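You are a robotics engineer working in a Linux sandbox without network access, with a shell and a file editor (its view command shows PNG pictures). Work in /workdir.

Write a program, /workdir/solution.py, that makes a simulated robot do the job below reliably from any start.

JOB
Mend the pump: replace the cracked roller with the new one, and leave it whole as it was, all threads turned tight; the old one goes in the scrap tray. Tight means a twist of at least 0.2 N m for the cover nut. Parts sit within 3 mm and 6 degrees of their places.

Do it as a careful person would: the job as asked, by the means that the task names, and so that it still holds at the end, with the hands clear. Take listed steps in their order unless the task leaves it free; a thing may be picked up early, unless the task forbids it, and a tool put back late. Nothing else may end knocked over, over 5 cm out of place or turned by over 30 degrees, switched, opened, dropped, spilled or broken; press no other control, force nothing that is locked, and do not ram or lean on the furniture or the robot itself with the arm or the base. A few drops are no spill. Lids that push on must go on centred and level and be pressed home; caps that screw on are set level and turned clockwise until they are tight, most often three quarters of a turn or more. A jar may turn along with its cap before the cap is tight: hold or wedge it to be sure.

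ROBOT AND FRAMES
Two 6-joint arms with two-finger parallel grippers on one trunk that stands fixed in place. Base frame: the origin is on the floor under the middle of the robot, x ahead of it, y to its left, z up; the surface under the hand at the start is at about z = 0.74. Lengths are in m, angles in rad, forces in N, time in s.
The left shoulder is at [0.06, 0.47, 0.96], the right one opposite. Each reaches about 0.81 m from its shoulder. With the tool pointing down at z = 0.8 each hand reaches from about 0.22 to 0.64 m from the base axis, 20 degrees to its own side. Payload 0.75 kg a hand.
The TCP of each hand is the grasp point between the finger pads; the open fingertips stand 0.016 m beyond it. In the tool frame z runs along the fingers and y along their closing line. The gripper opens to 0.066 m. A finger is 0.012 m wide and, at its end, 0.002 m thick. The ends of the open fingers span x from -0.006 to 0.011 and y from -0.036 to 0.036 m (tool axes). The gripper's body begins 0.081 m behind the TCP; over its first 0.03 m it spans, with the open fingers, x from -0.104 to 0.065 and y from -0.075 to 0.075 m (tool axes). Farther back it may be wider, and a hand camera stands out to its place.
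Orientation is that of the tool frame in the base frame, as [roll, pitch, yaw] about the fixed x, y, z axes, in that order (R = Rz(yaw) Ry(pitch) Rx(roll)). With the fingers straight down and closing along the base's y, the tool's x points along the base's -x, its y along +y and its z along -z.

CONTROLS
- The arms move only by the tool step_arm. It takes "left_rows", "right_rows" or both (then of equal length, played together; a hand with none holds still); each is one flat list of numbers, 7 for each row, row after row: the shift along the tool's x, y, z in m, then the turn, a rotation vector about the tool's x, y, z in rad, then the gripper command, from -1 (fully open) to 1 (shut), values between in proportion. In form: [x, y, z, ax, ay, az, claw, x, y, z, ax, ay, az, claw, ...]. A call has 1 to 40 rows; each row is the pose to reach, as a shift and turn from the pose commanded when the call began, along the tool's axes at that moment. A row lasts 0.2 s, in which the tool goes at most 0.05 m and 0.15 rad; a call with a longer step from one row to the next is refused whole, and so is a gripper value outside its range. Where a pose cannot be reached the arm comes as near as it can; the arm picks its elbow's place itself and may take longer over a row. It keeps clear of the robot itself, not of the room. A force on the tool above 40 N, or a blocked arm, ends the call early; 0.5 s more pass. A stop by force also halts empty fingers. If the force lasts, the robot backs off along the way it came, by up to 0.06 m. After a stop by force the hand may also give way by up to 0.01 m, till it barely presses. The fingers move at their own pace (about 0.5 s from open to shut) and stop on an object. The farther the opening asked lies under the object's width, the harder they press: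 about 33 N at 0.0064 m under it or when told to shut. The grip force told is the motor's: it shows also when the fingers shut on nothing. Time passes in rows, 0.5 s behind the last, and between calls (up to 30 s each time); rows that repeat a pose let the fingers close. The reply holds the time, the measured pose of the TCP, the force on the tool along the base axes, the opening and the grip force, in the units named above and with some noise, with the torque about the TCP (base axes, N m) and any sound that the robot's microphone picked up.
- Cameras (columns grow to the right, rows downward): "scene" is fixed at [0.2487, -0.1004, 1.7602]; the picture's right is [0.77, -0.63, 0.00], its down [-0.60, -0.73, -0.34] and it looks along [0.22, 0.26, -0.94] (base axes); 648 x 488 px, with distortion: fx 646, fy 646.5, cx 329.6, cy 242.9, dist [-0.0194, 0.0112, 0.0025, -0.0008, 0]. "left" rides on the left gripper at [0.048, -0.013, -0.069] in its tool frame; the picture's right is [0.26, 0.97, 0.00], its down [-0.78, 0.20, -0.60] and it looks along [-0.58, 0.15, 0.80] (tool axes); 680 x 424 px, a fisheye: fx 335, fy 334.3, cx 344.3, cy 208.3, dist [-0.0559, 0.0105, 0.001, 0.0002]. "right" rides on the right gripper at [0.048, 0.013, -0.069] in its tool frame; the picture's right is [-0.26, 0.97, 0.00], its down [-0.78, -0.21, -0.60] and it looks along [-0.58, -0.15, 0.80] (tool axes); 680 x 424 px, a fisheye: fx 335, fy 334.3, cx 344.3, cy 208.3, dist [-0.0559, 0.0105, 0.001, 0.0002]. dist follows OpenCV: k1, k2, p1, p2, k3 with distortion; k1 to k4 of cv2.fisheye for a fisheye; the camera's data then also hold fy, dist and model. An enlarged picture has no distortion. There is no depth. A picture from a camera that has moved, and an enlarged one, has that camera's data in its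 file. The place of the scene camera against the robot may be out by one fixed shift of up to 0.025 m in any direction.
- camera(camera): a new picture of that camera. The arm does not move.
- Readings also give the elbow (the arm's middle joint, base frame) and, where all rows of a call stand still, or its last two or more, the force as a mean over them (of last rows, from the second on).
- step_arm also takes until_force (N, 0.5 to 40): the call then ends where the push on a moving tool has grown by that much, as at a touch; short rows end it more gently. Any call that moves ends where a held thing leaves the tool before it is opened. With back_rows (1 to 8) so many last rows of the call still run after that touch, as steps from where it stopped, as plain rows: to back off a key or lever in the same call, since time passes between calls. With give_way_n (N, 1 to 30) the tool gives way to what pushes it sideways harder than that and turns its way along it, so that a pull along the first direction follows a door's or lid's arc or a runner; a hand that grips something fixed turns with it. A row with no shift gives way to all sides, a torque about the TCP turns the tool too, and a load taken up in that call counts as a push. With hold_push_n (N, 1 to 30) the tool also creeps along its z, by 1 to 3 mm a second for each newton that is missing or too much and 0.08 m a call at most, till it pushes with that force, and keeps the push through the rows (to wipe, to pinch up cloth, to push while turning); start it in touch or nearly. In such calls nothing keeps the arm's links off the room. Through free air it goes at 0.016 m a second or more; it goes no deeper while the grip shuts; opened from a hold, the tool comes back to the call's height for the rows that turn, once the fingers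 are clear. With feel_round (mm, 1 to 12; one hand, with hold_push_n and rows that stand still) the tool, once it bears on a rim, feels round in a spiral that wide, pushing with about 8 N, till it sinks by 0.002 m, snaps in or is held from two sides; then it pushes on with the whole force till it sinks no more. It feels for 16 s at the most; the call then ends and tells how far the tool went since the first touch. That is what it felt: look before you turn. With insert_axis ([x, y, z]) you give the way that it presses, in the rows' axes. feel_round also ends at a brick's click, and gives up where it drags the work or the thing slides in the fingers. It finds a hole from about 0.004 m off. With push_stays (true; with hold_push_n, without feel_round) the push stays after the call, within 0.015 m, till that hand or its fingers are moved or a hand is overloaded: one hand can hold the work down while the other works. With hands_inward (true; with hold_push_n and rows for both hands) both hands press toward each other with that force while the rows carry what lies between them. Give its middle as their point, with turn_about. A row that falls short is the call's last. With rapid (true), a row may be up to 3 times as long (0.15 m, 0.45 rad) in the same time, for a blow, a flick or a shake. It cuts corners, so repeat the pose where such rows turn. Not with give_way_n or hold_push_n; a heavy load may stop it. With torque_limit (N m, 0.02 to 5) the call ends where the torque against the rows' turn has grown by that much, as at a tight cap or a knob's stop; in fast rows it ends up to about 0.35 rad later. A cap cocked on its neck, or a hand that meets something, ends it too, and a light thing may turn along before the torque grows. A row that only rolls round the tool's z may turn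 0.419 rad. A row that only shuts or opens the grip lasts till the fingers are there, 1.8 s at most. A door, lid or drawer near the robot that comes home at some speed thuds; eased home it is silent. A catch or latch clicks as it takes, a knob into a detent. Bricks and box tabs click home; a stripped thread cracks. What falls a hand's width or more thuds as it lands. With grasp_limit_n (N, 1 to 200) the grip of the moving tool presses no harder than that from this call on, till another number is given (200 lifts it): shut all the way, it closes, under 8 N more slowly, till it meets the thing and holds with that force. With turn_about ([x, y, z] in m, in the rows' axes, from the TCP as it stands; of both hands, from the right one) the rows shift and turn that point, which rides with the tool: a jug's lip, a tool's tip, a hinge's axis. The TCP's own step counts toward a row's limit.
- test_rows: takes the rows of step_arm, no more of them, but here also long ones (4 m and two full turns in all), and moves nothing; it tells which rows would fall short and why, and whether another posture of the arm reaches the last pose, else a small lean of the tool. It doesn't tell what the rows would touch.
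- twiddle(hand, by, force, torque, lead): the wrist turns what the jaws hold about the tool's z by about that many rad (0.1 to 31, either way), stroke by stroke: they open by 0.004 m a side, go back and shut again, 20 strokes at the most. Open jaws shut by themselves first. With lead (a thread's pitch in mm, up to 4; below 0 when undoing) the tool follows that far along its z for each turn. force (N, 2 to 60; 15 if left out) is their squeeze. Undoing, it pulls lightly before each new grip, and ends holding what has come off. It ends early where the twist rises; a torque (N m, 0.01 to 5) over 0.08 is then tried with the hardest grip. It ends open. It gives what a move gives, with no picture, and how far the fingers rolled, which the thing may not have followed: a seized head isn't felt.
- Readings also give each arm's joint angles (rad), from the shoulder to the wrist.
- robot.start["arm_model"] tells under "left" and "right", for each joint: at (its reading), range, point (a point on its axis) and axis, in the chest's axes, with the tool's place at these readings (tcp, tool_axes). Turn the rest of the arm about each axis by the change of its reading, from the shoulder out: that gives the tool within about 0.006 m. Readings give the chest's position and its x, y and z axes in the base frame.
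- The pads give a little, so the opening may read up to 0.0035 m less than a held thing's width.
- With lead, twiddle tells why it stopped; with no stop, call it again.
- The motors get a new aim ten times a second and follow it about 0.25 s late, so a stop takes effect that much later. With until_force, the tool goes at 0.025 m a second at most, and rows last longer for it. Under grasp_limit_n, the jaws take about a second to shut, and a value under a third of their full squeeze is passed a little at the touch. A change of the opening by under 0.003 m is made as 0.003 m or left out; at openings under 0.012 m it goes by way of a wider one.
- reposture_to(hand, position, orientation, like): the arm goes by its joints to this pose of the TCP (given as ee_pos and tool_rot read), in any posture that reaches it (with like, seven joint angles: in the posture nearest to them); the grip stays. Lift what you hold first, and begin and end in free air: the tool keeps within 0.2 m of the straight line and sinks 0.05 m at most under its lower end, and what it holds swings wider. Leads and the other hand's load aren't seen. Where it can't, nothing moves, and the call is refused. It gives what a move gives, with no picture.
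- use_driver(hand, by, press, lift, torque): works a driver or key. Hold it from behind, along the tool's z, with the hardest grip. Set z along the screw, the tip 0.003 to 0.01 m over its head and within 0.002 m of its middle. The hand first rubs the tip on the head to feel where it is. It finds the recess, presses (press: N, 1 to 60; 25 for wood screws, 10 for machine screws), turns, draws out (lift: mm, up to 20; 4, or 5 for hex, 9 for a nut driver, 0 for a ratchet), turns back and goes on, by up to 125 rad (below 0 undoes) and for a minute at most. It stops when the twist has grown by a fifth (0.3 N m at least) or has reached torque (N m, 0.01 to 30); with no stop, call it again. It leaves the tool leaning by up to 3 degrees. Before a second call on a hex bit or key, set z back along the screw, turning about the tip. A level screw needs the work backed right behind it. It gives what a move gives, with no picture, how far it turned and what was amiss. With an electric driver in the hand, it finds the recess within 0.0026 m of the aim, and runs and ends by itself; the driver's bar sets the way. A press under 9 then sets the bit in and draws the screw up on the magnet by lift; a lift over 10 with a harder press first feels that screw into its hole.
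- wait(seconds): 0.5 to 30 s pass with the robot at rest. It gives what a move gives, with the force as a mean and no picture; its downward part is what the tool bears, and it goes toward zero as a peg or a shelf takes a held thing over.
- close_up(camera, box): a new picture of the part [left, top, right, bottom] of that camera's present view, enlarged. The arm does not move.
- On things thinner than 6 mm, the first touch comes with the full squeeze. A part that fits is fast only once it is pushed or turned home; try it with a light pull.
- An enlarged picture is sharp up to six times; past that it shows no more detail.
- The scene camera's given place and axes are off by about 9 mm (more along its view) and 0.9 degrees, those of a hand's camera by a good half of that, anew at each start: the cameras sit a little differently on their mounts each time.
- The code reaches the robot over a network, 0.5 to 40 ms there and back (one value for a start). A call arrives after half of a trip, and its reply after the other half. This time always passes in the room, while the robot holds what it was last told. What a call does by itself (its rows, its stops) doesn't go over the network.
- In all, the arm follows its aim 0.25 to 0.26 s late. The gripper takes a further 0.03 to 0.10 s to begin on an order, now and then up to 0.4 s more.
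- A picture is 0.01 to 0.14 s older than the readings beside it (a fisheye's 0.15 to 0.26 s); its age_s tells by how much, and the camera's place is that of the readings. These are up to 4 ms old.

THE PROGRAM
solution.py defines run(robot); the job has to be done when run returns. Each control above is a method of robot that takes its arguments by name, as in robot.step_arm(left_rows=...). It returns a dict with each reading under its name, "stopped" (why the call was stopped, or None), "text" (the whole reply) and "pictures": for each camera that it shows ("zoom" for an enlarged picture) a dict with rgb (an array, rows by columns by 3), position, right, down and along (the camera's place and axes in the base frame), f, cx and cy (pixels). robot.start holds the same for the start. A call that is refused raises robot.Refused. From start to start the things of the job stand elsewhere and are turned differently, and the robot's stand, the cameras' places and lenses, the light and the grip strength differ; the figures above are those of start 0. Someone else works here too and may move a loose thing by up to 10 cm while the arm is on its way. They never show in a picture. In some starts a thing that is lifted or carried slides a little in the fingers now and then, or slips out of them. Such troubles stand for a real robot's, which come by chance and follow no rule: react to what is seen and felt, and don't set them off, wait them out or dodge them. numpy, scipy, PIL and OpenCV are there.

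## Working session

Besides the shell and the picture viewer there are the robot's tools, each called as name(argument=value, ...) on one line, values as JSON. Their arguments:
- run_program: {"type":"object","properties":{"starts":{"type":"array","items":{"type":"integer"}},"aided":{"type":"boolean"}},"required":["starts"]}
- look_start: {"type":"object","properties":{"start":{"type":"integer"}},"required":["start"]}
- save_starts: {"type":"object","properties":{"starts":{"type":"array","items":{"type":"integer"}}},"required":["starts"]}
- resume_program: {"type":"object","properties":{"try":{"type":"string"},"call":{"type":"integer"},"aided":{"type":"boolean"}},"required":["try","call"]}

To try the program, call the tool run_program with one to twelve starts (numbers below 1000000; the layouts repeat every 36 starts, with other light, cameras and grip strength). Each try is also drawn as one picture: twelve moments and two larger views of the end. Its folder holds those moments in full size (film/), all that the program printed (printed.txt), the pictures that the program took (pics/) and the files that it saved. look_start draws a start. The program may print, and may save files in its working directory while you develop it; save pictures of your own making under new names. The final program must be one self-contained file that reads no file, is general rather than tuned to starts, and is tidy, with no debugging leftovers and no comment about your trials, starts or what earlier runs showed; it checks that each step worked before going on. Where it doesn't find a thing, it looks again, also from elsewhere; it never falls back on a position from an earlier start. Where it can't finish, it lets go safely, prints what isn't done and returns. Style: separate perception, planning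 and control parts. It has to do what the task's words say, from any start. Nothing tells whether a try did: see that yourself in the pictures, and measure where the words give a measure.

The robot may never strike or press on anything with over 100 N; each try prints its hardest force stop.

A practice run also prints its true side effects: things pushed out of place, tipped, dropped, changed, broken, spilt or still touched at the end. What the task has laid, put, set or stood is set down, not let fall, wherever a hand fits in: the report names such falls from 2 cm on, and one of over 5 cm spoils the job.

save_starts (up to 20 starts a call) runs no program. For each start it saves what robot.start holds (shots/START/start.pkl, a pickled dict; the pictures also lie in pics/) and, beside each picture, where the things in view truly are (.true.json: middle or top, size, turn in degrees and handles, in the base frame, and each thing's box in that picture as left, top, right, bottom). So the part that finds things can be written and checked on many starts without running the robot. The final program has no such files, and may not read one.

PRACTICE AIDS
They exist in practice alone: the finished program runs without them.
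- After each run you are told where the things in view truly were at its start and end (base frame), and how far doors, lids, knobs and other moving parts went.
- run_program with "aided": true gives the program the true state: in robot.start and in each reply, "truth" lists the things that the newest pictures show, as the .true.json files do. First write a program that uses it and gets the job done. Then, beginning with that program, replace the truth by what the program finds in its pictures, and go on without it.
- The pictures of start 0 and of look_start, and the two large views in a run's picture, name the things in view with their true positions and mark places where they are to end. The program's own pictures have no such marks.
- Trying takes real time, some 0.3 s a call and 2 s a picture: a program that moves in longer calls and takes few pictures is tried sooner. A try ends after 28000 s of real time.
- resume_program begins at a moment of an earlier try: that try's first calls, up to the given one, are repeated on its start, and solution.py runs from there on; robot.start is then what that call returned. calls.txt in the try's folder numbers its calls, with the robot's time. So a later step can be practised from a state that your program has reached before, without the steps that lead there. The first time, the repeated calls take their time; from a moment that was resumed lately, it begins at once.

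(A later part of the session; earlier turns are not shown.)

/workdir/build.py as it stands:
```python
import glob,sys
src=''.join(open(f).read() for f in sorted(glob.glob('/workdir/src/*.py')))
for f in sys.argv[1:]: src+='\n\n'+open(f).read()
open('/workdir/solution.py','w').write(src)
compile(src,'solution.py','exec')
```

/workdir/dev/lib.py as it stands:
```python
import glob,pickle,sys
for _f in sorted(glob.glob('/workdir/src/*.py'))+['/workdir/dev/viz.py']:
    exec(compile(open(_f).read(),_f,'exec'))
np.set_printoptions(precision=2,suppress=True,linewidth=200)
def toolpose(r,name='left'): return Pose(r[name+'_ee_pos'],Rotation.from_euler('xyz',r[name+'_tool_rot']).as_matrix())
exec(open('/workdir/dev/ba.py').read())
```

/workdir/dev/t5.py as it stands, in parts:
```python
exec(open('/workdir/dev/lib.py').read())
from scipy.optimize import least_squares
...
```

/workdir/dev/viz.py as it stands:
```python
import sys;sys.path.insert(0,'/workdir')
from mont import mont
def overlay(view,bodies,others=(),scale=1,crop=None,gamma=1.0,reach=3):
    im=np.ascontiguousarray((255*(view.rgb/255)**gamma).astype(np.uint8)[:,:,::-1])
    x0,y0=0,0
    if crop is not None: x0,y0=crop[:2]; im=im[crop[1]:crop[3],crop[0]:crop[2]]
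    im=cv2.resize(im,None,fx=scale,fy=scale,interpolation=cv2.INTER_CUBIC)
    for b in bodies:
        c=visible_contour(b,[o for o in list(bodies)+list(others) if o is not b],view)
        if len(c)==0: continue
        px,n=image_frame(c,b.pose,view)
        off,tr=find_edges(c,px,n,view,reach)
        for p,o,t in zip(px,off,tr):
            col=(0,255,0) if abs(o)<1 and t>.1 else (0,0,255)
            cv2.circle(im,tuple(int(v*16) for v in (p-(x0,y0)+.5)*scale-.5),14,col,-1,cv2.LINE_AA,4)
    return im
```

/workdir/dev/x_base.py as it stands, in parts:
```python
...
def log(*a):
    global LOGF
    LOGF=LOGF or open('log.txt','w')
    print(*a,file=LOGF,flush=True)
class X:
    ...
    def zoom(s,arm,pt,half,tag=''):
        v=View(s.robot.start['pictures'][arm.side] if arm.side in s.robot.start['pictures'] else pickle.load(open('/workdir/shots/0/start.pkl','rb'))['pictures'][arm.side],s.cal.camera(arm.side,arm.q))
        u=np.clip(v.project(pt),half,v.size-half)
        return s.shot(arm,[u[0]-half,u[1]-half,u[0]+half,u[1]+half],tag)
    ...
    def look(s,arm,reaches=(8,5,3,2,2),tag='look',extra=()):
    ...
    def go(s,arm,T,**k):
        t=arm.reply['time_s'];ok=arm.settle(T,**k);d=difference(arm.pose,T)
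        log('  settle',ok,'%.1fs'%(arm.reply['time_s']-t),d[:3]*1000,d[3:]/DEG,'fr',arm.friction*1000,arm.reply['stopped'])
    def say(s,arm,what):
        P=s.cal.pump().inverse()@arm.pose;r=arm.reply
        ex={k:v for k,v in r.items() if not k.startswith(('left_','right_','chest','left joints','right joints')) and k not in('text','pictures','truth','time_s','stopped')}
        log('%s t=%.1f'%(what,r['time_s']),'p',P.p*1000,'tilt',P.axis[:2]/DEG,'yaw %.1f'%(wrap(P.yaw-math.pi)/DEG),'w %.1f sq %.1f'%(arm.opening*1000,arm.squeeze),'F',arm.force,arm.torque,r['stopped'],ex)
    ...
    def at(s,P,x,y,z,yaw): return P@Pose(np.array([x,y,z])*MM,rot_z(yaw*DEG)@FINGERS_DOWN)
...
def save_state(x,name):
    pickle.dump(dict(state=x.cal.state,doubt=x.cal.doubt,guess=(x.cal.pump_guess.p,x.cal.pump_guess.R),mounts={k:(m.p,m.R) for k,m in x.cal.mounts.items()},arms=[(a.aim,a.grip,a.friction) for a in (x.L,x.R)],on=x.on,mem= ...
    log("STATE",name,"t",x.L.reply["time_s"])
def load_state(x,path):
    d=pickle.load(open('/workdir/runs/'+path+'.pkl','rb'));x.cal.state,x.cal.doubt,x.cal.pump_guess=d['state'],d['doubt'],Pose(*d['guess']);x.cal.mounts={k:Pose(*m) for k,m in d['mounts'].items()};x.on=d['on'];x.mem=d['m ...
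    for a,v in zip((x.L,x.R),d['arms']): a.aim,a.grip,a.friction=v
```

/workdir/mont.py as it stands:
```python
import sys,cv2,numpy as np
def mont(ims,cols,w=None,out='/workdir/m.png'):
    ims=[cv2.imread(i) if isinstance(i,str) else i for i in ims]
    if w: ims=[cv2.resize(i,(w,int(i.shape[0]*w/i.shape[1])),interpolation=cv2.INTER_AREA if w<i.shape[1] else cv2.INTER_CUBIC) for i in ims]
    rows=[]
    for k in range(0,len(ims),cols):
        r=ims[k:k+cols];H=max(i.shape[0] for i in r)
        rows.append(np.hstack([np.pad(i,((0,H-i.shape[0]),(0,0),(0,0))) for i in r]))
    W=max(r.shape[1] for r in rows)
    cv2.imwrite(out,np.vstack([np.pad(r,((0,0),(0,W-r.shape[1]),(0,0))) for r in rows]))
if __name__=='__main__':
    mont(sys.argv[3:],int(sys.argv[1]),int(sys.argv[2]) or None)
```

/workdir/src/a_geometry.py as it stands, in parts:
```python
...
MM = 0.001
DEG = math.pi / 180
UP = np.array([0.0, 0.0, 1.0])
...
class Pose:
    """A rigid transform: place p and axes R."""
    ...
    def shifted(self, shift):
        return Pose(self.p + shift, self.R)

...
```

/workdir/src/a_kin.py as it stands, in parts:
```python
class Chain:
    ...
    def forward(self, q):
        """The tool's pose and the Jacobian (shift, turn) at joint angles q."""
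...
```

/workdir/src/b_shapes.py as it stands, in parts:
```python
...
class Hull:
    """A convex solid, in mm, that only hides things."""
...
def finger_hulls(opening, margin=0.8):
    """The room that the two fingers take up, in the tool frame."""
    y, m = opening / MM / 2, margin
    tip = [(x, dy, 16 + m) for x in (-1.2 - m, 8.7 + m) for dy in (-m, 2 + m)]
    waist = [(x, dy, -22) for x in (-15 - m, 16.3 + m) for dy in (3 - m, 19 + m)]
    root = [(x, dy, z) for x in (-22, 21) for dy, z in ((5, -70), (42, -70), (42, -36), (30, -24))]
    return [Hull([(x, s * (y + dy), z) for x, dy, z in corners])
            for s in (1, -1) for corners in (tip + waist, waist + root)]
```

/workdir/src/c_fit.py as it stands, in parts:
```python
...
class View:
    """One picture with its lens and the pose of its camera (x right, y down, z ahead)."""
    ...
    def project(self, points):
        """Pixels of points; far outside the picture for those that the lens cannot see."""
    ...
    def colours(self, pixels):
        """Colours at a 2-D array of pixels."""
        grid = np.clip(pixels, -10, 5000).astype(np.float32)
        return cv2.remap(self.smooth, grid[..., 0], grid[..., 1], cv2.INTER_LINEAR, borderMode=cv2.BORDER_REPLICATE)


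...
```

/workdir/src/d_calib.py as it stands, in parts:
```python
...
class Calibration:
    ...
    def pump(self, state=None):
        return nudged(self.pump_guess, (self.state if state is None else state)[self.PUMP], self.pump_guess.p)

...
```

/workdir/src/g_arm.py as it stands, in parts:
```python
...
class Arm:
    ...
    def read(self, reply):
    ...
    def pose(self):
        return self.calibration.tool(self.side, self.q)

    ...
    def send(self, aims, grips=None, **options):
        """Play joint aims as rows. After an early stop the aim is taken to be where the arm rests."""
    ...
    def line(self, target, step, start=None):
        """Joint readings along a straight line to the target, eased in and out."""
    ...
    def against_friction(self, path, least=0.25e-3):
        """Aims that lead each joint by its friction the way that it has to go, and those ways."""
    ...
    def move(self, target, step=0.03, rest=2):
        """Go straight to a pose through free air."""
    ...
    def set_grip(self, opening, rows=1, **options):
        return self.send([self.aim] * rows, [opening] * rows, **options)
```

```bash
cd /workdir; D=$(ls -d runs/*|tail -1); cut -c1-220 $D/log.txt; tail -1 $D/calls.txt; cat > dev/t7.py <<'E'
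exec(open('/workdir/dev/lib.py').read())
R=[r for r in pickle.load(open(sys.argv[1]+'/rec.pkl','rb')) if r['tag']=='profile'];ims=[]
for k,r in enumerate(R):
    v=View(r['pic']);T=Pose(*r['tool'])
    a,z=np.meshgrid(np.arange(-110,110,.25),np.arange(-130,40,.25))
    pts=np.stack([a*k,a*(1-k),z],-1)*MM
    im=(255*np.clip(v.colours(v.project(T(pts)))/200,0,1)**.6).astype(np.uint8)[:,:,::-1].copy()
    for i in range(-100,110,20): cv2.line(im,((i+110)*4,0),((i+110)*4,680),(0,0,255));cv2.putText(im,str(i),((i+110)*4,670),0,.45,(0,0,255))
    for i in range(-120,40,20): cv2.line(im,(0,(i+130)*4),(880,(i+130)*4),(0,0,255));cv2.putText(im,str(i),(0,(i+130)*4),0,.45,(0,0,255))
    ims.append(im)
mont(ims,2)
E
python3 dev/t7.py $D
```

```text
mount [-0.24 -2.02 -2.42] [ 0.1   0.06 -0.16] 1.0 134
look 0.93 714 change [-8.23  5.95 -2.92] [ 0.35  2.98 -1.45] sd [0.09 0.06 0.21 0.08 0.08 0.07]
look 0.91 619 change [-0.32  0.18  0.59] [ 0.05  0.05 -0.12] sd [0.07 0.05 0.14 0.05 0.05 0.05]
  settle False 3.0s [-1.6  -0.89 -0.77] [-0.03  0.41  0.3 ] fr [ 2.37 12.38  6.39  2.5   1.68  3.  ] None
look 0.97 216 change [-0.9   0.22  0.86] [-0.51  0.01  0.02] sd [0.12 0.12 0.23 0.11 0.09 0.08]
  settle False 3.9s [-0.94  0.26 -0.53] [ 0.3   0.26 -0.18] fr [ 2.37 12.38  4.6   2.5   0.9   3.35] None
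look 0.96 152 change [ 0.18 -0.47 -0.26] [-0.1  -0.1  -0.09] sd [0.13 0.09 0.19 0.08 0.1  0.07]
z98 t=32.3 p [-85.04  44.65  97.72] tilt [-0.02 -0.06] yaw -0.1 w 0.0 sq 25.3 F [-2.2  1.   0.7] [ 0.08  0.02 -0.01] None {}
z96 t=33.3 p [-84.87  46.26  97.98] tilt [0.16 0.34] yaw -0.1 w 0.0 sq 25.4 F [0.1 0.9 1.6] [ 0.11  0.06 -0.01] None {}
z94 t=34.2 p [-84.69  46.57  96.27] tilt [0.16 0.34] yaw -0.1 w 0.0 sq 26.1 F [0.3 0.6 0.7] [ 0.1   0.06 -0.05] None {}
z92 t=35.1 p [-84.47  46.59  94.26] tilt [0.17 0.33] yaw -0.0 w 0.0 sq 26.0 F [-1.1 -0.7  0.8] [0.1  0.08 0.  ] None {}
z90 t=36.0 p [-84.37  46.69  92.26] tilt [0.17 0.33] yaw -0.0 w 0.0 sq 26.1 F [-0.7 -0.1  1. ] [ 0.08  0.08 -0.04] None {}
z88 t=37.0 p [-84.02  47.52  90.98] tilt [0.3  0.56] yaw -0.0 w 0.0 sq 26.4 F [0.5 0.5 3.8] [ 0.11  0.06 -0.05] None {}
z86 t=37.9 p [-84.03  47.62  90.88] tilt [0.3  0.56] yaw -0.0 w 0.0 sq 25.7 F [-2.6  0.3  8.6] [ 0.17  0.1  -0.02] None {}
look 0.99 150 change [ 0.31 -0.04 -0.23] [-0.03  0.   -0.02] sd [0.13 0.08 0.17 0.07 0.09 0.07]
  settle False 3.7s [-1.79 -1.21 -0.53] [ 0.06 -0.03 -0.2 ] fr [ 2.37 12.84  5.97  3.28  1.79  4.12] None
look 0.91 494 change [-0.18  0.18  0.12] [ 0.09  0.05 -0.24] sd [0.04 0.07 0.08 0.05 0.04 0.04]
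  settle False 7.5s [-0.04  0.08  0.05] [-0.01  0.08 -0.19] fr [ 2.41 12.08  5.46  3.51  0.99  1.67] None
down t=51.4 p [-82.18   0.09 122.26] tilt [-0.04 -0.15] yaw -0.4 w 36.0 sq 0.0 F [-2.6  1.5 -0.1] [0.01 0.   0.  ] None {}
wait t=53.0 p [-82.39   0.17 122.06] tilt [-0.04 -0.15] yaw -0.4 w 36.0 sq 0.0 F [-2.3  1.6  0. ] [ 0.01 -0.03  0.03] None {}
look 0.87 385 change [-0.02  0.07  0.03] [-0.01  0.12 -0.06] sd [0.05 0.08 0.09 0.06 0.06 0.04]
STATE nut t 53.0
43 53.0 s camera
```

View /workdir/m.png

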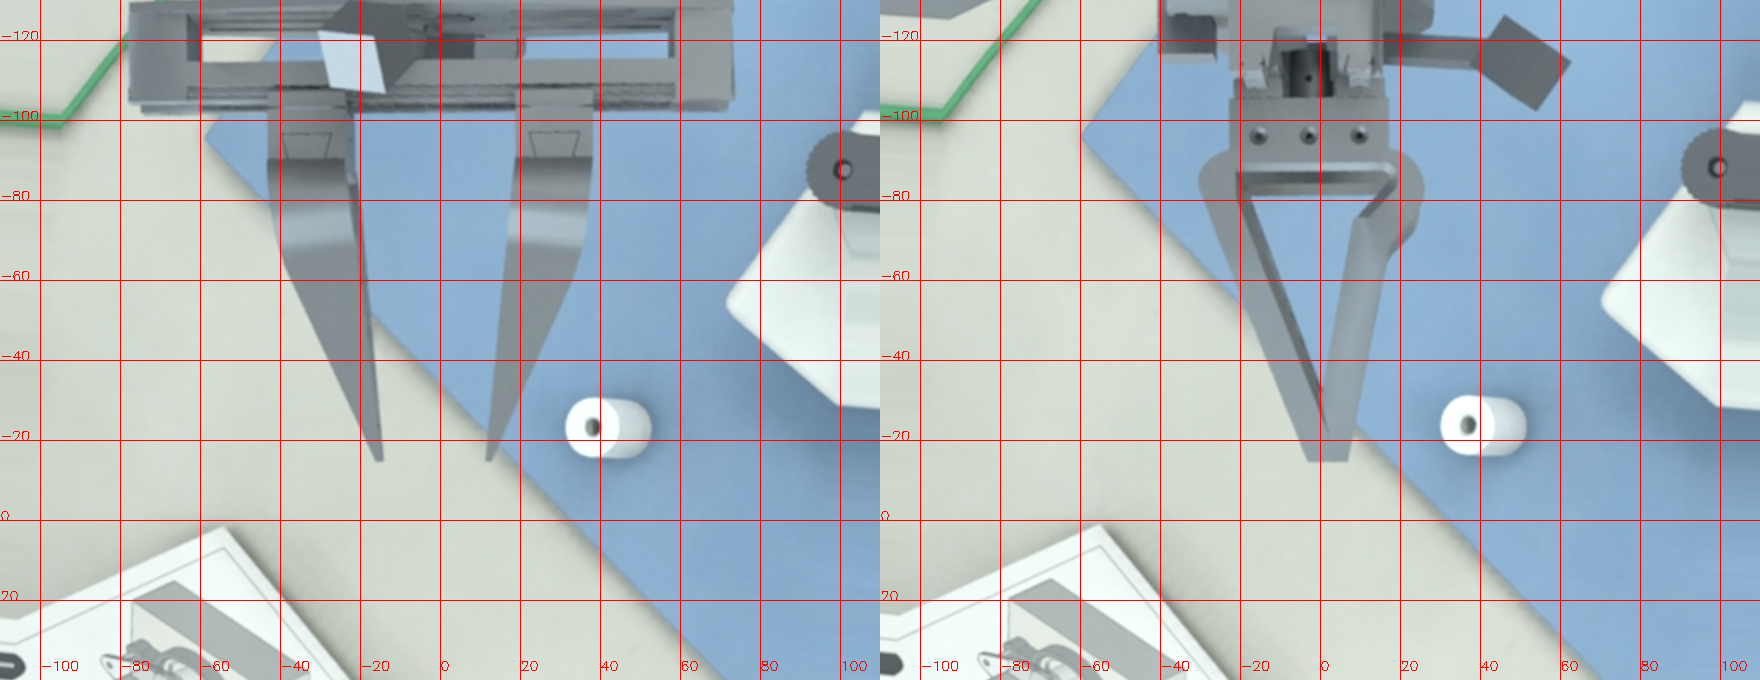

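```bash
cd /workdir
python3 - <<'E'
f='/workdir/src/b_shapes.py';s=open(f).read()
a=s.index('    waist = ');b=s.index('    return [Hull(')
s=s[:a]+'''    waist = [(x, dy, -32) for x in (-19 - m, 18.4 + m) for dy in (4.5 - m, 22.7 + m)]
    root = [(x, dy, z) for x in (-28, 28) for dy in (6, 28) for z in (-48, -75)]
'''+s[b:]
open(f,'w').write(s)
E
cat > dev/x3.py <<'E'
def roll(L,a,n=None):
    n=n or int(math.ceil(abs(a)/.3));return [L.aim+np.eye(6)[5]*a*(i+1)/n*SG for i in range(n)]
SG=1
def experiment(x):
    global SG
    load_state(x,'008_start0/nut');L=x.L
    SG=np.sign(L.chain.forward(L.q)[1][5,5]);log('SG',SG)
    def nut(): 
        t=L.reply.get('truth',[]);return [(a['centre'],a['yaw'],a['tilt'],a['foot_top_z']) for a in t if a['name']=='cover nut' and a['centre'][1]>.15],[a['yaw'] for a in t if a['name']=='pump drive']
    P=x.cal.pump()
    L.aim=L.q+(L.aim-L.q)*.3
    L.send(roll(L,-28*DEG));x.say(L,'start')
    for i in range(22):
        L.set_grip(0,rows=3,grasp_limit_n=200 if i<2 else 12);x.say(L,' grip')
        if i==0:
            for k in range(4): L.send(roll(L,14*DEG,3));x.say(L,'  part');log(nut())
        else: L.send(roll(L,56*DEG));x.say(L,' turn');log(nut())
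        if i%4==1: x.zoom(L,P((-.082,0,.11)),90,'tw')
        L.send([L.aim]*2+roll(L,-56*DEG),[.032]*6)
        if nut()[0] and nut()[0][0][0][2]>.866: break
    x.say(L,'end');x.look(L);save_state(x,'nut')
E
python3 build.py dev/x_base.py dev/x3.py
```

```text
(no output)
```

resume_program(try="008_start0", call=43, aided=true)

```text
start 0: the program ran to its end; ended at 176 s after 77 calls; force stops 0; side effects: none; picture: runs/009_start0/film.png
truly, at the start (base frame, m): pump drive middle [0.398, 0.117, 0.821], turned -95.0 degrees; roller middle [0.555, 0.234, 0.765], turned 161.0 degrees; roller middle [0.409, 0.094, 0.847], turned -95.0 degrees; roller plate middle [0.398, 0.117, 0.872], turned -95.0 degrees; pump cover middle [0.398, 0.117, 0.884], turned -95.0 degrees; shaft cap middle [0.398, 0.117, 0.891], turned -95.0 degrees; cover nut middle [0.406, 0.198, 0.858], turned -95.0 degrees; cover nut middle [0.391, 0.035, 0.858], turned -95.0 degrees; cracked roller middle [0.373, 0.119, 0.847], turned -95.0 degrees; scrap top [0.528, -0.071, 0.754], turned -92.0 degrees; blue kit board middle [0.435, 0.162, 0.745], turned -92.0 degrees; sample label middle [0.536, -0.235, 0.815], turned -90.0 degrees; scrap tray middle [0.528, -0.071, 0.763], turned -92.0 degrees; brown mailer left inner wall middle [0.415, -0.331, 0.741], turned to 0.0 degrees (shut 90.0, open 0.0); label feeder middle [0.571, -0.235, 0.777], turned -90.0 degrees
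truly, at the end (base frame, m): pump drive middle [0.399, 0.116, 0.821], turned -95.0 degrees; roller middle [0.555, 0.234, 0.765], turned 161.0 degrees; roller middle [0.409, 0.094, 0.847], turned -95.0 degrees; roller middle [0.413, 0.137, 0.847], turned -95.0 degrees; roller plate middle [0.399, 0.116, 0.872], turned -95.0 degrees; pump cover middle [0.399, 0.116, 0.884], turned -95.0 degrees; shaft cap middle [0.399, 0.116, 0.891], turned -95.0 degrees; cover nut middle [0.406, 0.198, 0.861], turned 46.0 degrees; cover nut middle [0.391, 0.035, 0.858], turned -95.0 degrees; cracked roller middle [0.374, 0.119, 0.847], turned -95.0 degrees; scrap top [0.528, -0.071, 0.754], turned -92.0 degrees; blue kit board middle [0.435, 0.162, 0.745], turned -92.0 degrees; scrap tray middle [0.528, -0.071, 0.763], turned -92.0 degrees; brown mailer left front ear middle [0.318, -0.405, 0.741], turned to -0.0 degrees (shut 90.0, open 0.0); brown mailer left wall top middle [0.415, -0.365, 0.741], turned to 0.0 degrees (shut 90.0, open 0.0); brown mailer left inner wall middle [0.415, -0.331, 0.741], turned to 0.0 degrees (shut 90.0, open 0.0)
truly, parts that move: brown mailer left inner wall turns from 90 (shut) to 0 (open) degrees: 0 at the start, 0 to 0 on the way, 0 at the end; brown mailer left front ear turns from 90 (shut) to 0 (open) degrees: -0 at the start, -0 to -0 on the way, -0 at the end; brown mailer left wall top turns from 90 (shut) to 0 (open) degrees: 0 at the start, 0 to 0 on the way, 0 at the end; brown mailer left outer wall turns from 90 (shut) to 0 (open) degrees: 0 at the start, 0 to 0 on the way, 0 at the end
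```

```bash
cd /workdir; D=$(ls -d runs/*|tail -1); echo $D; cut -c1-200 $D/log.txt | awk 'NR<24 || !/grip/' | sed 's/None {}//; s/tilt \[[^]]*\]//' | paste -sd' ' | sed 's/ turn/\nturn/g; s/ grip/\ngrip/g; s/ part/\npart/g' ; tail -1 $D/calls.txt
```

```text
runs/009_start0
SG 1.0 start t=54.1 p [-81.75   0.41 122.1 ]  yaw -28.3 w 36.0 sq 0.1 F [-1.7  2.4  0.5] [-0.04 -0.01  0.  ]  
grip t=55.5 p [-81.68   0.51 122.08]  yaw -28.6 w 23.8 sq 33.0 F [-3.7  2.7 -0.7] [-0.16 -0.25 -0.02]   
part t=56.6 p [-81.65   0.42 122.1 ]  yaw -15.2 w 23.8 sq 32.9 F [-4.5  3.4  3.1] [-0.07 -0.12 -0.07]  ([([0.406, 0.198, 0.858], -82.0, 0, [0.85, 0.866])], [-95.0])  
part t=57.7 p [-81.66   0.32 122.17]  yaw -1.4 w 23.8 sq 32.7 F [-4.7  3.9  1.4] [-0.09 -0.18 -0.04]  ([([0.406, 0.198, 0.858], -68.0, 0, [0.85, 0.866])], [-95.0])  
part t=58.9 p [-81.67   0.32 122.27]  yaw 12.7 w 23.8 sq 32.9 F [-6.1  4.6  2.6] [-0.06 -0.04 -0.07]  ([([0.406, 0.198, 0.858], -54.0, 0, [0.85, 0.866])], [-95.0])  
part t=60.0 p [-81.66   0.22 122.27]  yaw 26.8 w 23.8 sq 33.2 F [-5.5  4.2  3.7] [-0.01 -0.15  0.  ]  ([([0.406, 0.198, 0.858], -40.0, 0, [0.85, 0.866])], [-95.0]) 
grip t=64.2 p [-81.46   0.34 122.07]  yaw -28.5 w 24.2 sq 32.6 F [-5.2  4.   5.2] [-0.12 -0.1   0.03]  
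turn t=65.5 p [-81.56   0.13 122.26]  yaw 27.1 w 24.2 sq 33.1 F [-2.9  3.9  5.9] [-0.06  0.24  0.02]  ([([0.406, 0.198, 0.858], 16.0, 0, [0.85, 0.866])], [-95.0]) 
grip t=70.2 p [-81.58   0.43 122.16]  yaw -28.6 w 25.0 sq 9.8 F [-2.1  1.4  4.7] [ 0.09  0.14 -0.05]  
turn t=71.5 p [-81.58   0.33 122.26]  yaw 26.7 w 25.0 sq 9.2 F [-3.1  1.5  6.4] [ 0.    0.14 -0.06]  ([([0.406, 0.198, 0.858], 71.0, 0, [0.85, 0.866])], [-95.0]) 
grip t=75.7 p [-80.57   0.41 122.06]  yaw -28.8 w 24.5 sq 10.3 F [-2.3  2.5  5. ] [ 0.13  0.12 -0.04]  
turn t=77.0 p [-80.59   0.82 122.18]  yaw 26.8 w 24.5 sq 10.2 F [-2.1  2.3  5.3] [ 0.05  0.26 -0.02]  ([([0.406, 0.198, 0.859], 127.0, 0, [0.851, 0.867])], [-95.0]) 
grip t=81.2 p [-80.96   0.38 121.97]  yaw -28.6 w 24.7 sq 10.1 F [-3.2  1.1  5.1] [ 0.11  0.15 -0.05]  
turn t=82.5 p [-80.97   0.58 122.08]  yaw 26.6 w 24.7 sq 10.1 F [-2.6  2.   2.8] [ 0.16  0.03 -0.03]  ([([0.406, 0.198, 0.859], -177.0, 0, [0.851, 0.867])], [-95.0]) 
turn t=88.1 p [-80.85   0.39 121.98]  yaw 26.8 w 24.7 sq 9.8 F [-2.8  2.8  4.5] [ 0.1   0.06 -0.02]  ([([0.406, 0.198, 0.859], -122.0, 0, [0.851, 0.867])], [-95.0]) 
turn t=94.2 p [-81.08   0.57 122.18]  yaw 26.8 w 25.0 sq 9.9 F [-1.3  1.5  3.6] [0.04 0.2  0.  ]  ([([0.406, 0.198, 0.859], -66.0, 0, [0.851, 0.867])], [-95.0]) 
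turn t=99.7 p [-80.58   0.71 121.88]  yaw 26.8 w 24.7 sq 9.7 F [0.2 0.7 0.4] [-0.05  0.15 -0.01]  ([([0.406, 0.198, 0.859], -11.0, 0, [0.851, 0.867])], [-95.0]) 
turn t=104.9 p [-80.87   0.59 121.88]  yaw 27.1 w 24.7 sq 9.7 F [-1.1  0.5  2. ] [-0.02  0.17 -0.02]  ([([0.406, 0.198, 0.859], 45.0, 0, [0.851, 0.867])], [-95.0]) 
turn t=109.9 p [-80.97   0.58 121.88]  yaw 26.9 w 24.7 sq 9.8 F [-1.4  1.   5.9] [ 0.07  0.24 -0.04]  ([([0.406, 0.198, 0.859], 100.0, 0, [0.851, 0.867])], [-95.0]) 
turn t=115.3 p [-80.78   0.69 121.88]  yaw 26.5 w 25.0 sq 9.6 F [0.5 0.7 2.7] [ 0.06  0.06 -0.01]  ([([0.406, 0.198, 0.86], 156.0, 0, [0.852, 0.868])], [-95.0]) 
turn t=120.4 p [-81.29   0.65 121.88]  yaw 26.5 w 24.7 sq 10.0 F [-2.   2.3  5.8] [ 0.1  -0.03 -0.05]  ([([0.406, 0.198, 0.86], -149.0, 0, [0.852, 0.868])], [-95.0]) 
turn t=125.8 p [-80.97   0.58 121.78]  yaw 27.1 w 24.7 sq 9.4 F [-1.2  0.6  4.7] [ 0.05  0.2  -0.01]  ([([0.406, 0.198, 0.86], -94.0, 0, [0.852, 0.868])], [-95.0]) 
turn t=131.0 p [-80.58   0.71 121.88]  yaw 26.6 w 24.5 sq 10.3 F [-0.8  1.2  2.6] [ 0.05  0.03 -0.05]  ([([0.406, 0.198, 0.86], -38.0, 0, [0.852, 0.868])], [-95.0]) 
turn t=136.1 p [-80.87   0.59 121.88]  yaw 26.7 w 25.0 sq 9.7 F [-1.1  1.1  3.8] [ 0.03  0.08 -0.04]  ([([0.406, 0.198, 0.86], 17.0, 0, [0.852, 0.868])], [-95.0]) 
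turn t=141.8 p [-80.98   0.68 121.68]  yaw 26.8 w 24.7 sq 9.8 F [-1.9  2.2  5.2] [ 0.05  0.06 -0.01]  ([([0.406, 0.198, 0.86], 72.0, 0, [0.852, 0.868])], [-95.0]) 
turn t=147.3 p [-81.08   0.67 121.68]  yaw 26.8 w 24.5 sq 9.6 F [-1.6  2.2  4.3] [-0.04  0.04 -0.07]  ([([0.406, 0.198, 0.861], 128.0, 0, [0.853, 0.869])], [-95.0]) 
turn t=152.8 p [-80.95   0.58 121.6 ]  yaw 26.5 w 24.7 sq 9.9 F [-1.2  1.5  4.1] [ 0.08  0.06 -0.03]  ([([0.406, 0.198, 0.861], -177.0, 0, [0.853, 0.869])], [-95.0]) 
turn t=158.2 p [-81.17   0.66 121.7 ]  yaw 27.3 w 24.7 sq 9.6 F [-0.9  1.3  2.7] [ 0.02  0.25 -0.01]  ([([0.406, 0.198, 0.861], -122.0, 0, [0.853, 0.869])], [-95.0]) 
turn t=163.2 p [-81.     0.78 121.68]  yaw 26.8 w 25.0 sq 10.1 F [-0.4  0.9  2.7] [ 0.13  0.18 -0.05]  ([([0.406, 0.198, 0.861], -66.0, 0, [0.853, 0.869])], [-95.0]) 
turn t=168.4 p [-81.25   0.56 121.5 ]  yaw 26.9 w 24.7 sq 9.5 F [-1.3  1.5  6.9] [ 0.11  0.05 -0.03]  ([([0.406, 0.198, 0.861], -11.0, 0, [0.853, 0.869])], [-95.0]) 
turn t=174.0 p [-80.98   0.68 121.58]  yaw 26.9 w 24.7 sq 9.7 F [-0.2 -0.8  4.6] [-0.05  0.09 -0.02]  ([([0.406, 0.198, 0.861], 46.0, 0, [0.853, 0.869])], [-95.0]) end t=176.4 p [-80.2    1.24 121.72]  yaw -28.1 w 31.7 sq 0.1 F [-2.1  0.6 -0.2] [-0.07 -0.03  0.03]  look 0.73 293 change [-0.79 -0.1   0.19] [-0.06 -0.05 -0.81] sd [0.09 0.09 0.1  0.08 0.07 0.06] STATE nut t 176.4
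120 176.4 s camera
```

```bash
cd /workdir
cat > dev/x4.py <<'E'
def roll(L,a,n=None,base=None):
    base=L.aim if base is None else base
    n=n or int(math.ceil(abs(a)/.4));return [base+np.eye(6)[5]*a*(i+1)/n for i in range(n)]
def experiment(x):
    load_state(x,'009_start0/nut');L=x.L
    def nut(): 
        t=L.reply.get('truth',[]);return [(a['centre'],a['yaw'],a['tilt']) for a in t if a['name']=='cover nut' and a['centre'][1]>.15]
    P=x.cal.pump()
    x.go(L,x.at(P,-82,0,125,-30),tries=4)
    L.aim=L.q.copy()
    for i in range(12):
        up=roll(L,60*DEG);dn=roll(L,-60*DEG,base=up[-1])
        A=[L.aim]+up+[up[-1]]+[up[-1]]+dn+[dn[-1]];G=[.022]*5+[.031]*5
        L.send(A*2+A[:5],G*2+G[:5],grasp_limit_n=200);x.say(L,'turn');log(nut())
        a0=L.aim.copy();z0=L.pose.p[2]
        aims,_=L.against_friction(L.line(L.pose.shifted(UP*.003),.0015));L.send(aims+aims[-1:]);x.say(L,' pull');log(nut())
        if L.pose.p[2]-z0>.002 and L.force[2]>-3: break
        L.send([a0,a0]+dn+[dn[-1]],[.022]+[.031]*5)
    x.zoom(L,P((-.082,0,.11)),90,'off')
    save_state(x,'off')
    L.move(L.pose.shifted(UP*.012),step=.004);x.say(L,'up');log(nut());x.zoom(L,L.pose((0,0,.012)),90,'up')
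    L.move(L.pose.shifted(UP*.03),step=.01);x.say(L,'up');log(nut());x.zoom(L,L.pose((0,0,.015)),90,'up');x.zoom(L,P((-.082,0,.105)),50,'stud');x.look(L)
    save_state(x,'held')
E
python3 build.py dev/x_base.py dev/x4.py
```

```text
(no output)
```

resume_program(try="009_start0", call=120, aided=true)

```text
start 0: the program ran to its end; ended at 311 s after 47 calls; force stops 0; side effects: none; picture: runs/010_start0/film.png
truly, at the start (base frame, m): pump drive middle [0.398, 0.117, 0.821], turned -95.0 degrees; roller middle [0.555, 0.234, 0.765], turned 161.0 degrees; roller middle [0.409, 0.094, 0.847], turned -95.0 degrees; roller plate middle [0.398, 0.117, 0.872], turned -95.0 degrees; pump cover middle [0.398, 0.117, 0.884], turned -95.0 degrees; shaft cap middle [0.398, 0.117, 0.891], turned -95.0 degrees; cover nut middle [0.406, 0.198, 0.858], turned -95.0 degrees; cover nut middle [0.391, 0.035, 0.858], turned -95.0 degrees; cracked roller middle [0.373, 0.119, 0.847], turned -95.0 degrees; scrap top [0.528, -0.071, 0.754], turned -92.0 degrees; blue kit board middle [0.435, 0.162, 0.745], turned -92.0 degrees; sample label middle [0.536, -0.235, 0.815], turned -90.0 degrees; scrap tray middle [0.528, -0.071, 0.763], turned -92.0 degrees; brown mailer left inner wall middle [0.415, -0.331, 0.741], turned to 0.0 degrees (shut 90.0, open 0.0); label feeder middle [0.571, -0.235, 0.777], turned -90.0 degrees
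truly, at the end (base frame, m): pump drive middle [0.399, 0.116, 0.821], turned -95.0 degrees; roller middle [0.555, 0.234, 0.765], turned 161.0 degrees; roller middle [0.409, 0.094, 0.847], turned -95.0 degrees; roller middle [0.413, 0.137, 0.847], turned -95.0 degrees; roller plate middle [0.399, 0.116, 0.872], turned -95.0 degrees; pump cover middle [0.399, 0.116, 0.884], turned -95.0 degrees; shaft cap middle [0.399, 0.116, 0.891], turned -95.0 degrees; cover nut middle [0.406, 0.198, 0.864], turned 15.0 degrees; cover nut middle [0.391, 0.035, 0.858], turned -95.0 degrees; cracked roller middle [0.374, 0.119, 0.847], turned -95.0 degrees; scrap top [0.528, -0.071, 0.754], turned -92.0 degrees; blue kit board middle [0.435, 0.162, 0.745], turned -92.0 degrees; scrap tray middle [0.528, -0.071, 0.763], turned -92.0 degrees; brown mailer left front ear middle [0.318, -0.405, 0.741], turned to -0.0 degrees (shut 90.0, open 0.0); brown mailer left wall top middle [0.415, -0.365, 0.741], turned to 0.0 degrees (shut 90.0, open 0.0); brown mailer left inner wall middle [0.415, -0.331, 0.741], turned to 0.0 degrees (shut 90.0, open 0.0)
truly, parts that move: brown mailer left inner wall turns from 90 (shut) to 0 (open) degrees: 0 at the start, 0 to 0 on the way, 0 at the end; brown mailer left front ear turns from 90 (shut) to 0 (open) degrees: -0 at the start, -0 to -0 on the way, -0 at the end; brown mailer left wall top turns from 90 (shut) to 0 (open) degrees: 0 at the start, 0 to 0 on the way, 0 at the end
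```

```bash
cd /workdir; D=$(ls -d runs/*|tail -1); echo $D; cut -c1-200 $D/log.txt | sed 's/None {}//; s/tilt \[[^]]*\]//' ; tail -7 $D/calls.txt | paste -sd' '; python3 mont.py 4 450 $D/pics/*zoom.png
```

```text
runs/010_start0
  settle False 3.8s [-0.57  0.34 -1.67] [0.28 0.23 0.02] fr [ 2.14 12.97  5.22  3.43  0.9   2.46] None
turn t=187.2 p [-81.06   0.41 123.55]  yaw 29.8 w 24.5 sq 12.6 F [0.5 1.3 2.3] [-0.02  0.1  -0.03] 
[([0.406, 0.198, 0.862], -137.0, 0)]
 pull t=188.7 p [-80.95   0.32 123.54]  yaw 29.9 w 24.5 sq 13.0 F [  0.1  -0.2 -11.9] [-0.07 -0.08  0.02] 
[([0.406, 0.198, 0.862], -137.0, 0)]
turn t=197.2 p [-80.78   0.63 123.65]  yaw 29.7 w 24.5 sq 13.0 F [-0.1 -0.2  0. ] [-0.02  0.11 -0.04] 
[([0.406, 0.198, 0.862], 40.0, 0)]
 pull t=198.7 p [-80.67   0.44 123.74]  yaw 29.8 w 24.5 sq 12.6 F [ -1.6   1.2 -13.6] [-0.11 -0.16 -0.03] 
[([0.406, 0.198, 0.862], 40.0, 0)]
turn t=207.6 p [-80.68   0.54 123.43]  yaw 29.8 w 24.7 sq 13.0 F [1.  0.3 2. ] [ 0.02  0.13 -0.06] 
[([0.406, 0.198, 0.863], -146.0, 0)]
 pull t=209.1 p [-80.57   0.45 123.42]  yaw 29.8 w 24.7 sq 12.7 F [ -1.3  -0.2 -11.2] [-0.12 -0.12 -0.02] 
[([0.406, 0.198, 0.863], -145.0, 0)]
turn t=218.3 p [-81.08   0.4  123.13]  yaw 29.9 w 24.7 sq 12.9 F [-0.6  0.5  4. ] [-0.07  0.07 -0.02] 
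[([0.406, 0.198, 0.863], 32.0, 0)]
 pull t=219.9 p [-80.96   0.31 123.23]  yaw 29.8 w 24.7 sq 12.6 F [ -0.4  -0.1 -11.4] [-0.08 -0.12  0.  ] 
[([0.406, 0.198, 0.863], 32.0, 0)]
turn t=229.0 p [-80.58   0.65 123.25]  yaw 29.7 w 24.7 sq 12.4 F [ 0.1 -0.9  2.1] [-0.01  0.14 -0.05] 
[([0.406, 0.198, 0.864], -151.0, 0)]
 pull t=230.6 p [-80.58   0.54 123.34]  yaw 29.8 w 24.7 sq 12.9 F [ -0.7   0.8 -11.2] [-0.1  -0.14 -0.05] 
[([0.406, 0.198, 0.864], -150.0, 0)]
turn t=239.7 p [-80.74   0.23 123.04]  yaw 29.7 w 24.7 sq 13.0 F [ 0.3 -0.3  2.5] [ 0.03  0.1  -0.04] 
[([0.406, 0.198, 0.864], 26.0, 0)]
 pull t=241.3 p [-80.62   0.85 124.65]  yaw 29.9 w 24.7 sq 12.8 F [-0.5  0.8 -2. ] [-0.06 -0.07 -0.02] 
[([0.406, 0.198, 0.865], 26.0, 0)]
turn t=250.5 p [-80.73   0.23 122.95]  yaw 29.8 w 24.7 sq 12.8 F [0.5 0.9 1.5] [ 0.07  0.05 -0.04] 
[([0.406, 0.198, 0.864], -155.0, 0)]
 pull t=252.0 p [-80.3    0.67 123.94]  yaw 29.9 w 24.7 sq 13.3 F [ 0.   0.3 -1.1] [-0.05 -0.11  0.02] 
[([0.406, 0.198, 0.865], -155.0, 0)]
turn t=260.7 p [-80.55   0.45 122.85]  yaw 29.8 w 24.7 sq 12.9 F [0.3 0.5 0.7] [ 0.03  0.03 -0.03] 
[([0.406, 0.198, 0.864], 22.0, 0)]
 pull t=262.2 p [-80.1    0.89 124.05]  yaw 29.9 w 24.7 sq 13.3 F [-0.6  1.  -2. ] [-0.07 -0.1   0.01] 
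[([0.406, 0.198, 0.865], 23.0, 0)]
turn t=271.3 p [-80.93   0.21 122.55]  yaw 30.0 w 24.7 sq 12.3 F [ 0.3  0.2 -0.1] [ 0.01  0.03 -0.01] 
[([0.406, 0.198, 0.864], -158.0, 0)]
 pull t=272.8 p [-80.6    0.65 123.83]  yaw 30.1 w 24.7 sq 12.6 F [-0.2  0.8 -2.4] [-0.01 -0.09 -0.02] 
[([0.406, 0.198, 0.865], -158.0, 0)]
turn t=282.0 p [-80.95   0.41 122.85]  yaw 29.9 w 24.7 sq 12.5 F [ 1.1 -0.5  0.3] [ 0.01  0.01 -0.01] 
[([0.406, 0.198, 0.864], 20.0, 0)]
 pull t=283.5 p [-80.64   1.05 124.04]  yaw 30.0 w 24.7 sq 12.0 F [ 0.2 -0.5 -1.5] [-0.06 -0.1  -0.02] 
[([0.406, 0.198, 0.866], 20.0, 0)]
turn t=293.0 p [-80.64   0.34 123.05]  yaw 29.6 w 24.7 sq 13.5 F [-1.   1.4  0.9] [-0.02 -0.08 -0.02] 
[([0.406, 0.198, 0.864], -164.0, 0)]
 pull t=294.5 p [-80.51   0.76 124.74]  yaw 29.8 w 24.7 sq 13.3 F [-0.1  0.5 -2.8] [-0.07 -0.08 -0.02] 
[([0.406, 0.198, 0.866], -163.0, 0)]
turn t=303.3 p [-80.84   0.32 123.15]  yaw 29.9 w 24.7 sq 12.8 F [0.3 0.  1. ] [-0.02  0.   -0.01] 
[([0.406, 0.198, 0.864], 15.0, 0)]
 pull t=304.8 p [-80.94   0.22 124.14]  yaw 30.2 w 24.7 sq 12.2 F [-0.5  0.5 -3. ] [-0.03 -0.04  0.  ] 
[([0.406, 0.198, 0.865], 15.0, 0)]
STATE off t 306.8
up t=308.8 p [-80.43   0.37 130.93]  yaw -29.4 w 30.7 sq 0.0 F [ 0.3  0.9 -2.3] [-0.04 -0.07 -0.01] 
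[([0.406, 0.198, 0.864], 15.0, 0)]
up t=310.7 p [-80.29   0.59 161.12]  yaw -29.3 w 30.7 sq 0.0 F [ 0.3  0.3 -1.3] [-0.05 -0.07  0.03] 
[([0.406, 0.198, 0.864], 15.0, 0)]
look 0.73 380 change [ 0.66 -0.09 -0.03] [-0.03  0.05  0.1 ] sd [0.06 0.09 0.13 0.07 0.05 0.06]
STATE held t 310.7
161 306.8 s close_up 162 308.8 s step_arm 163 308.8 s close_up 164 310.7 s step_arm 165 310.8 s close_up 166 310.8 s close_up 167 310.9 s camera
```

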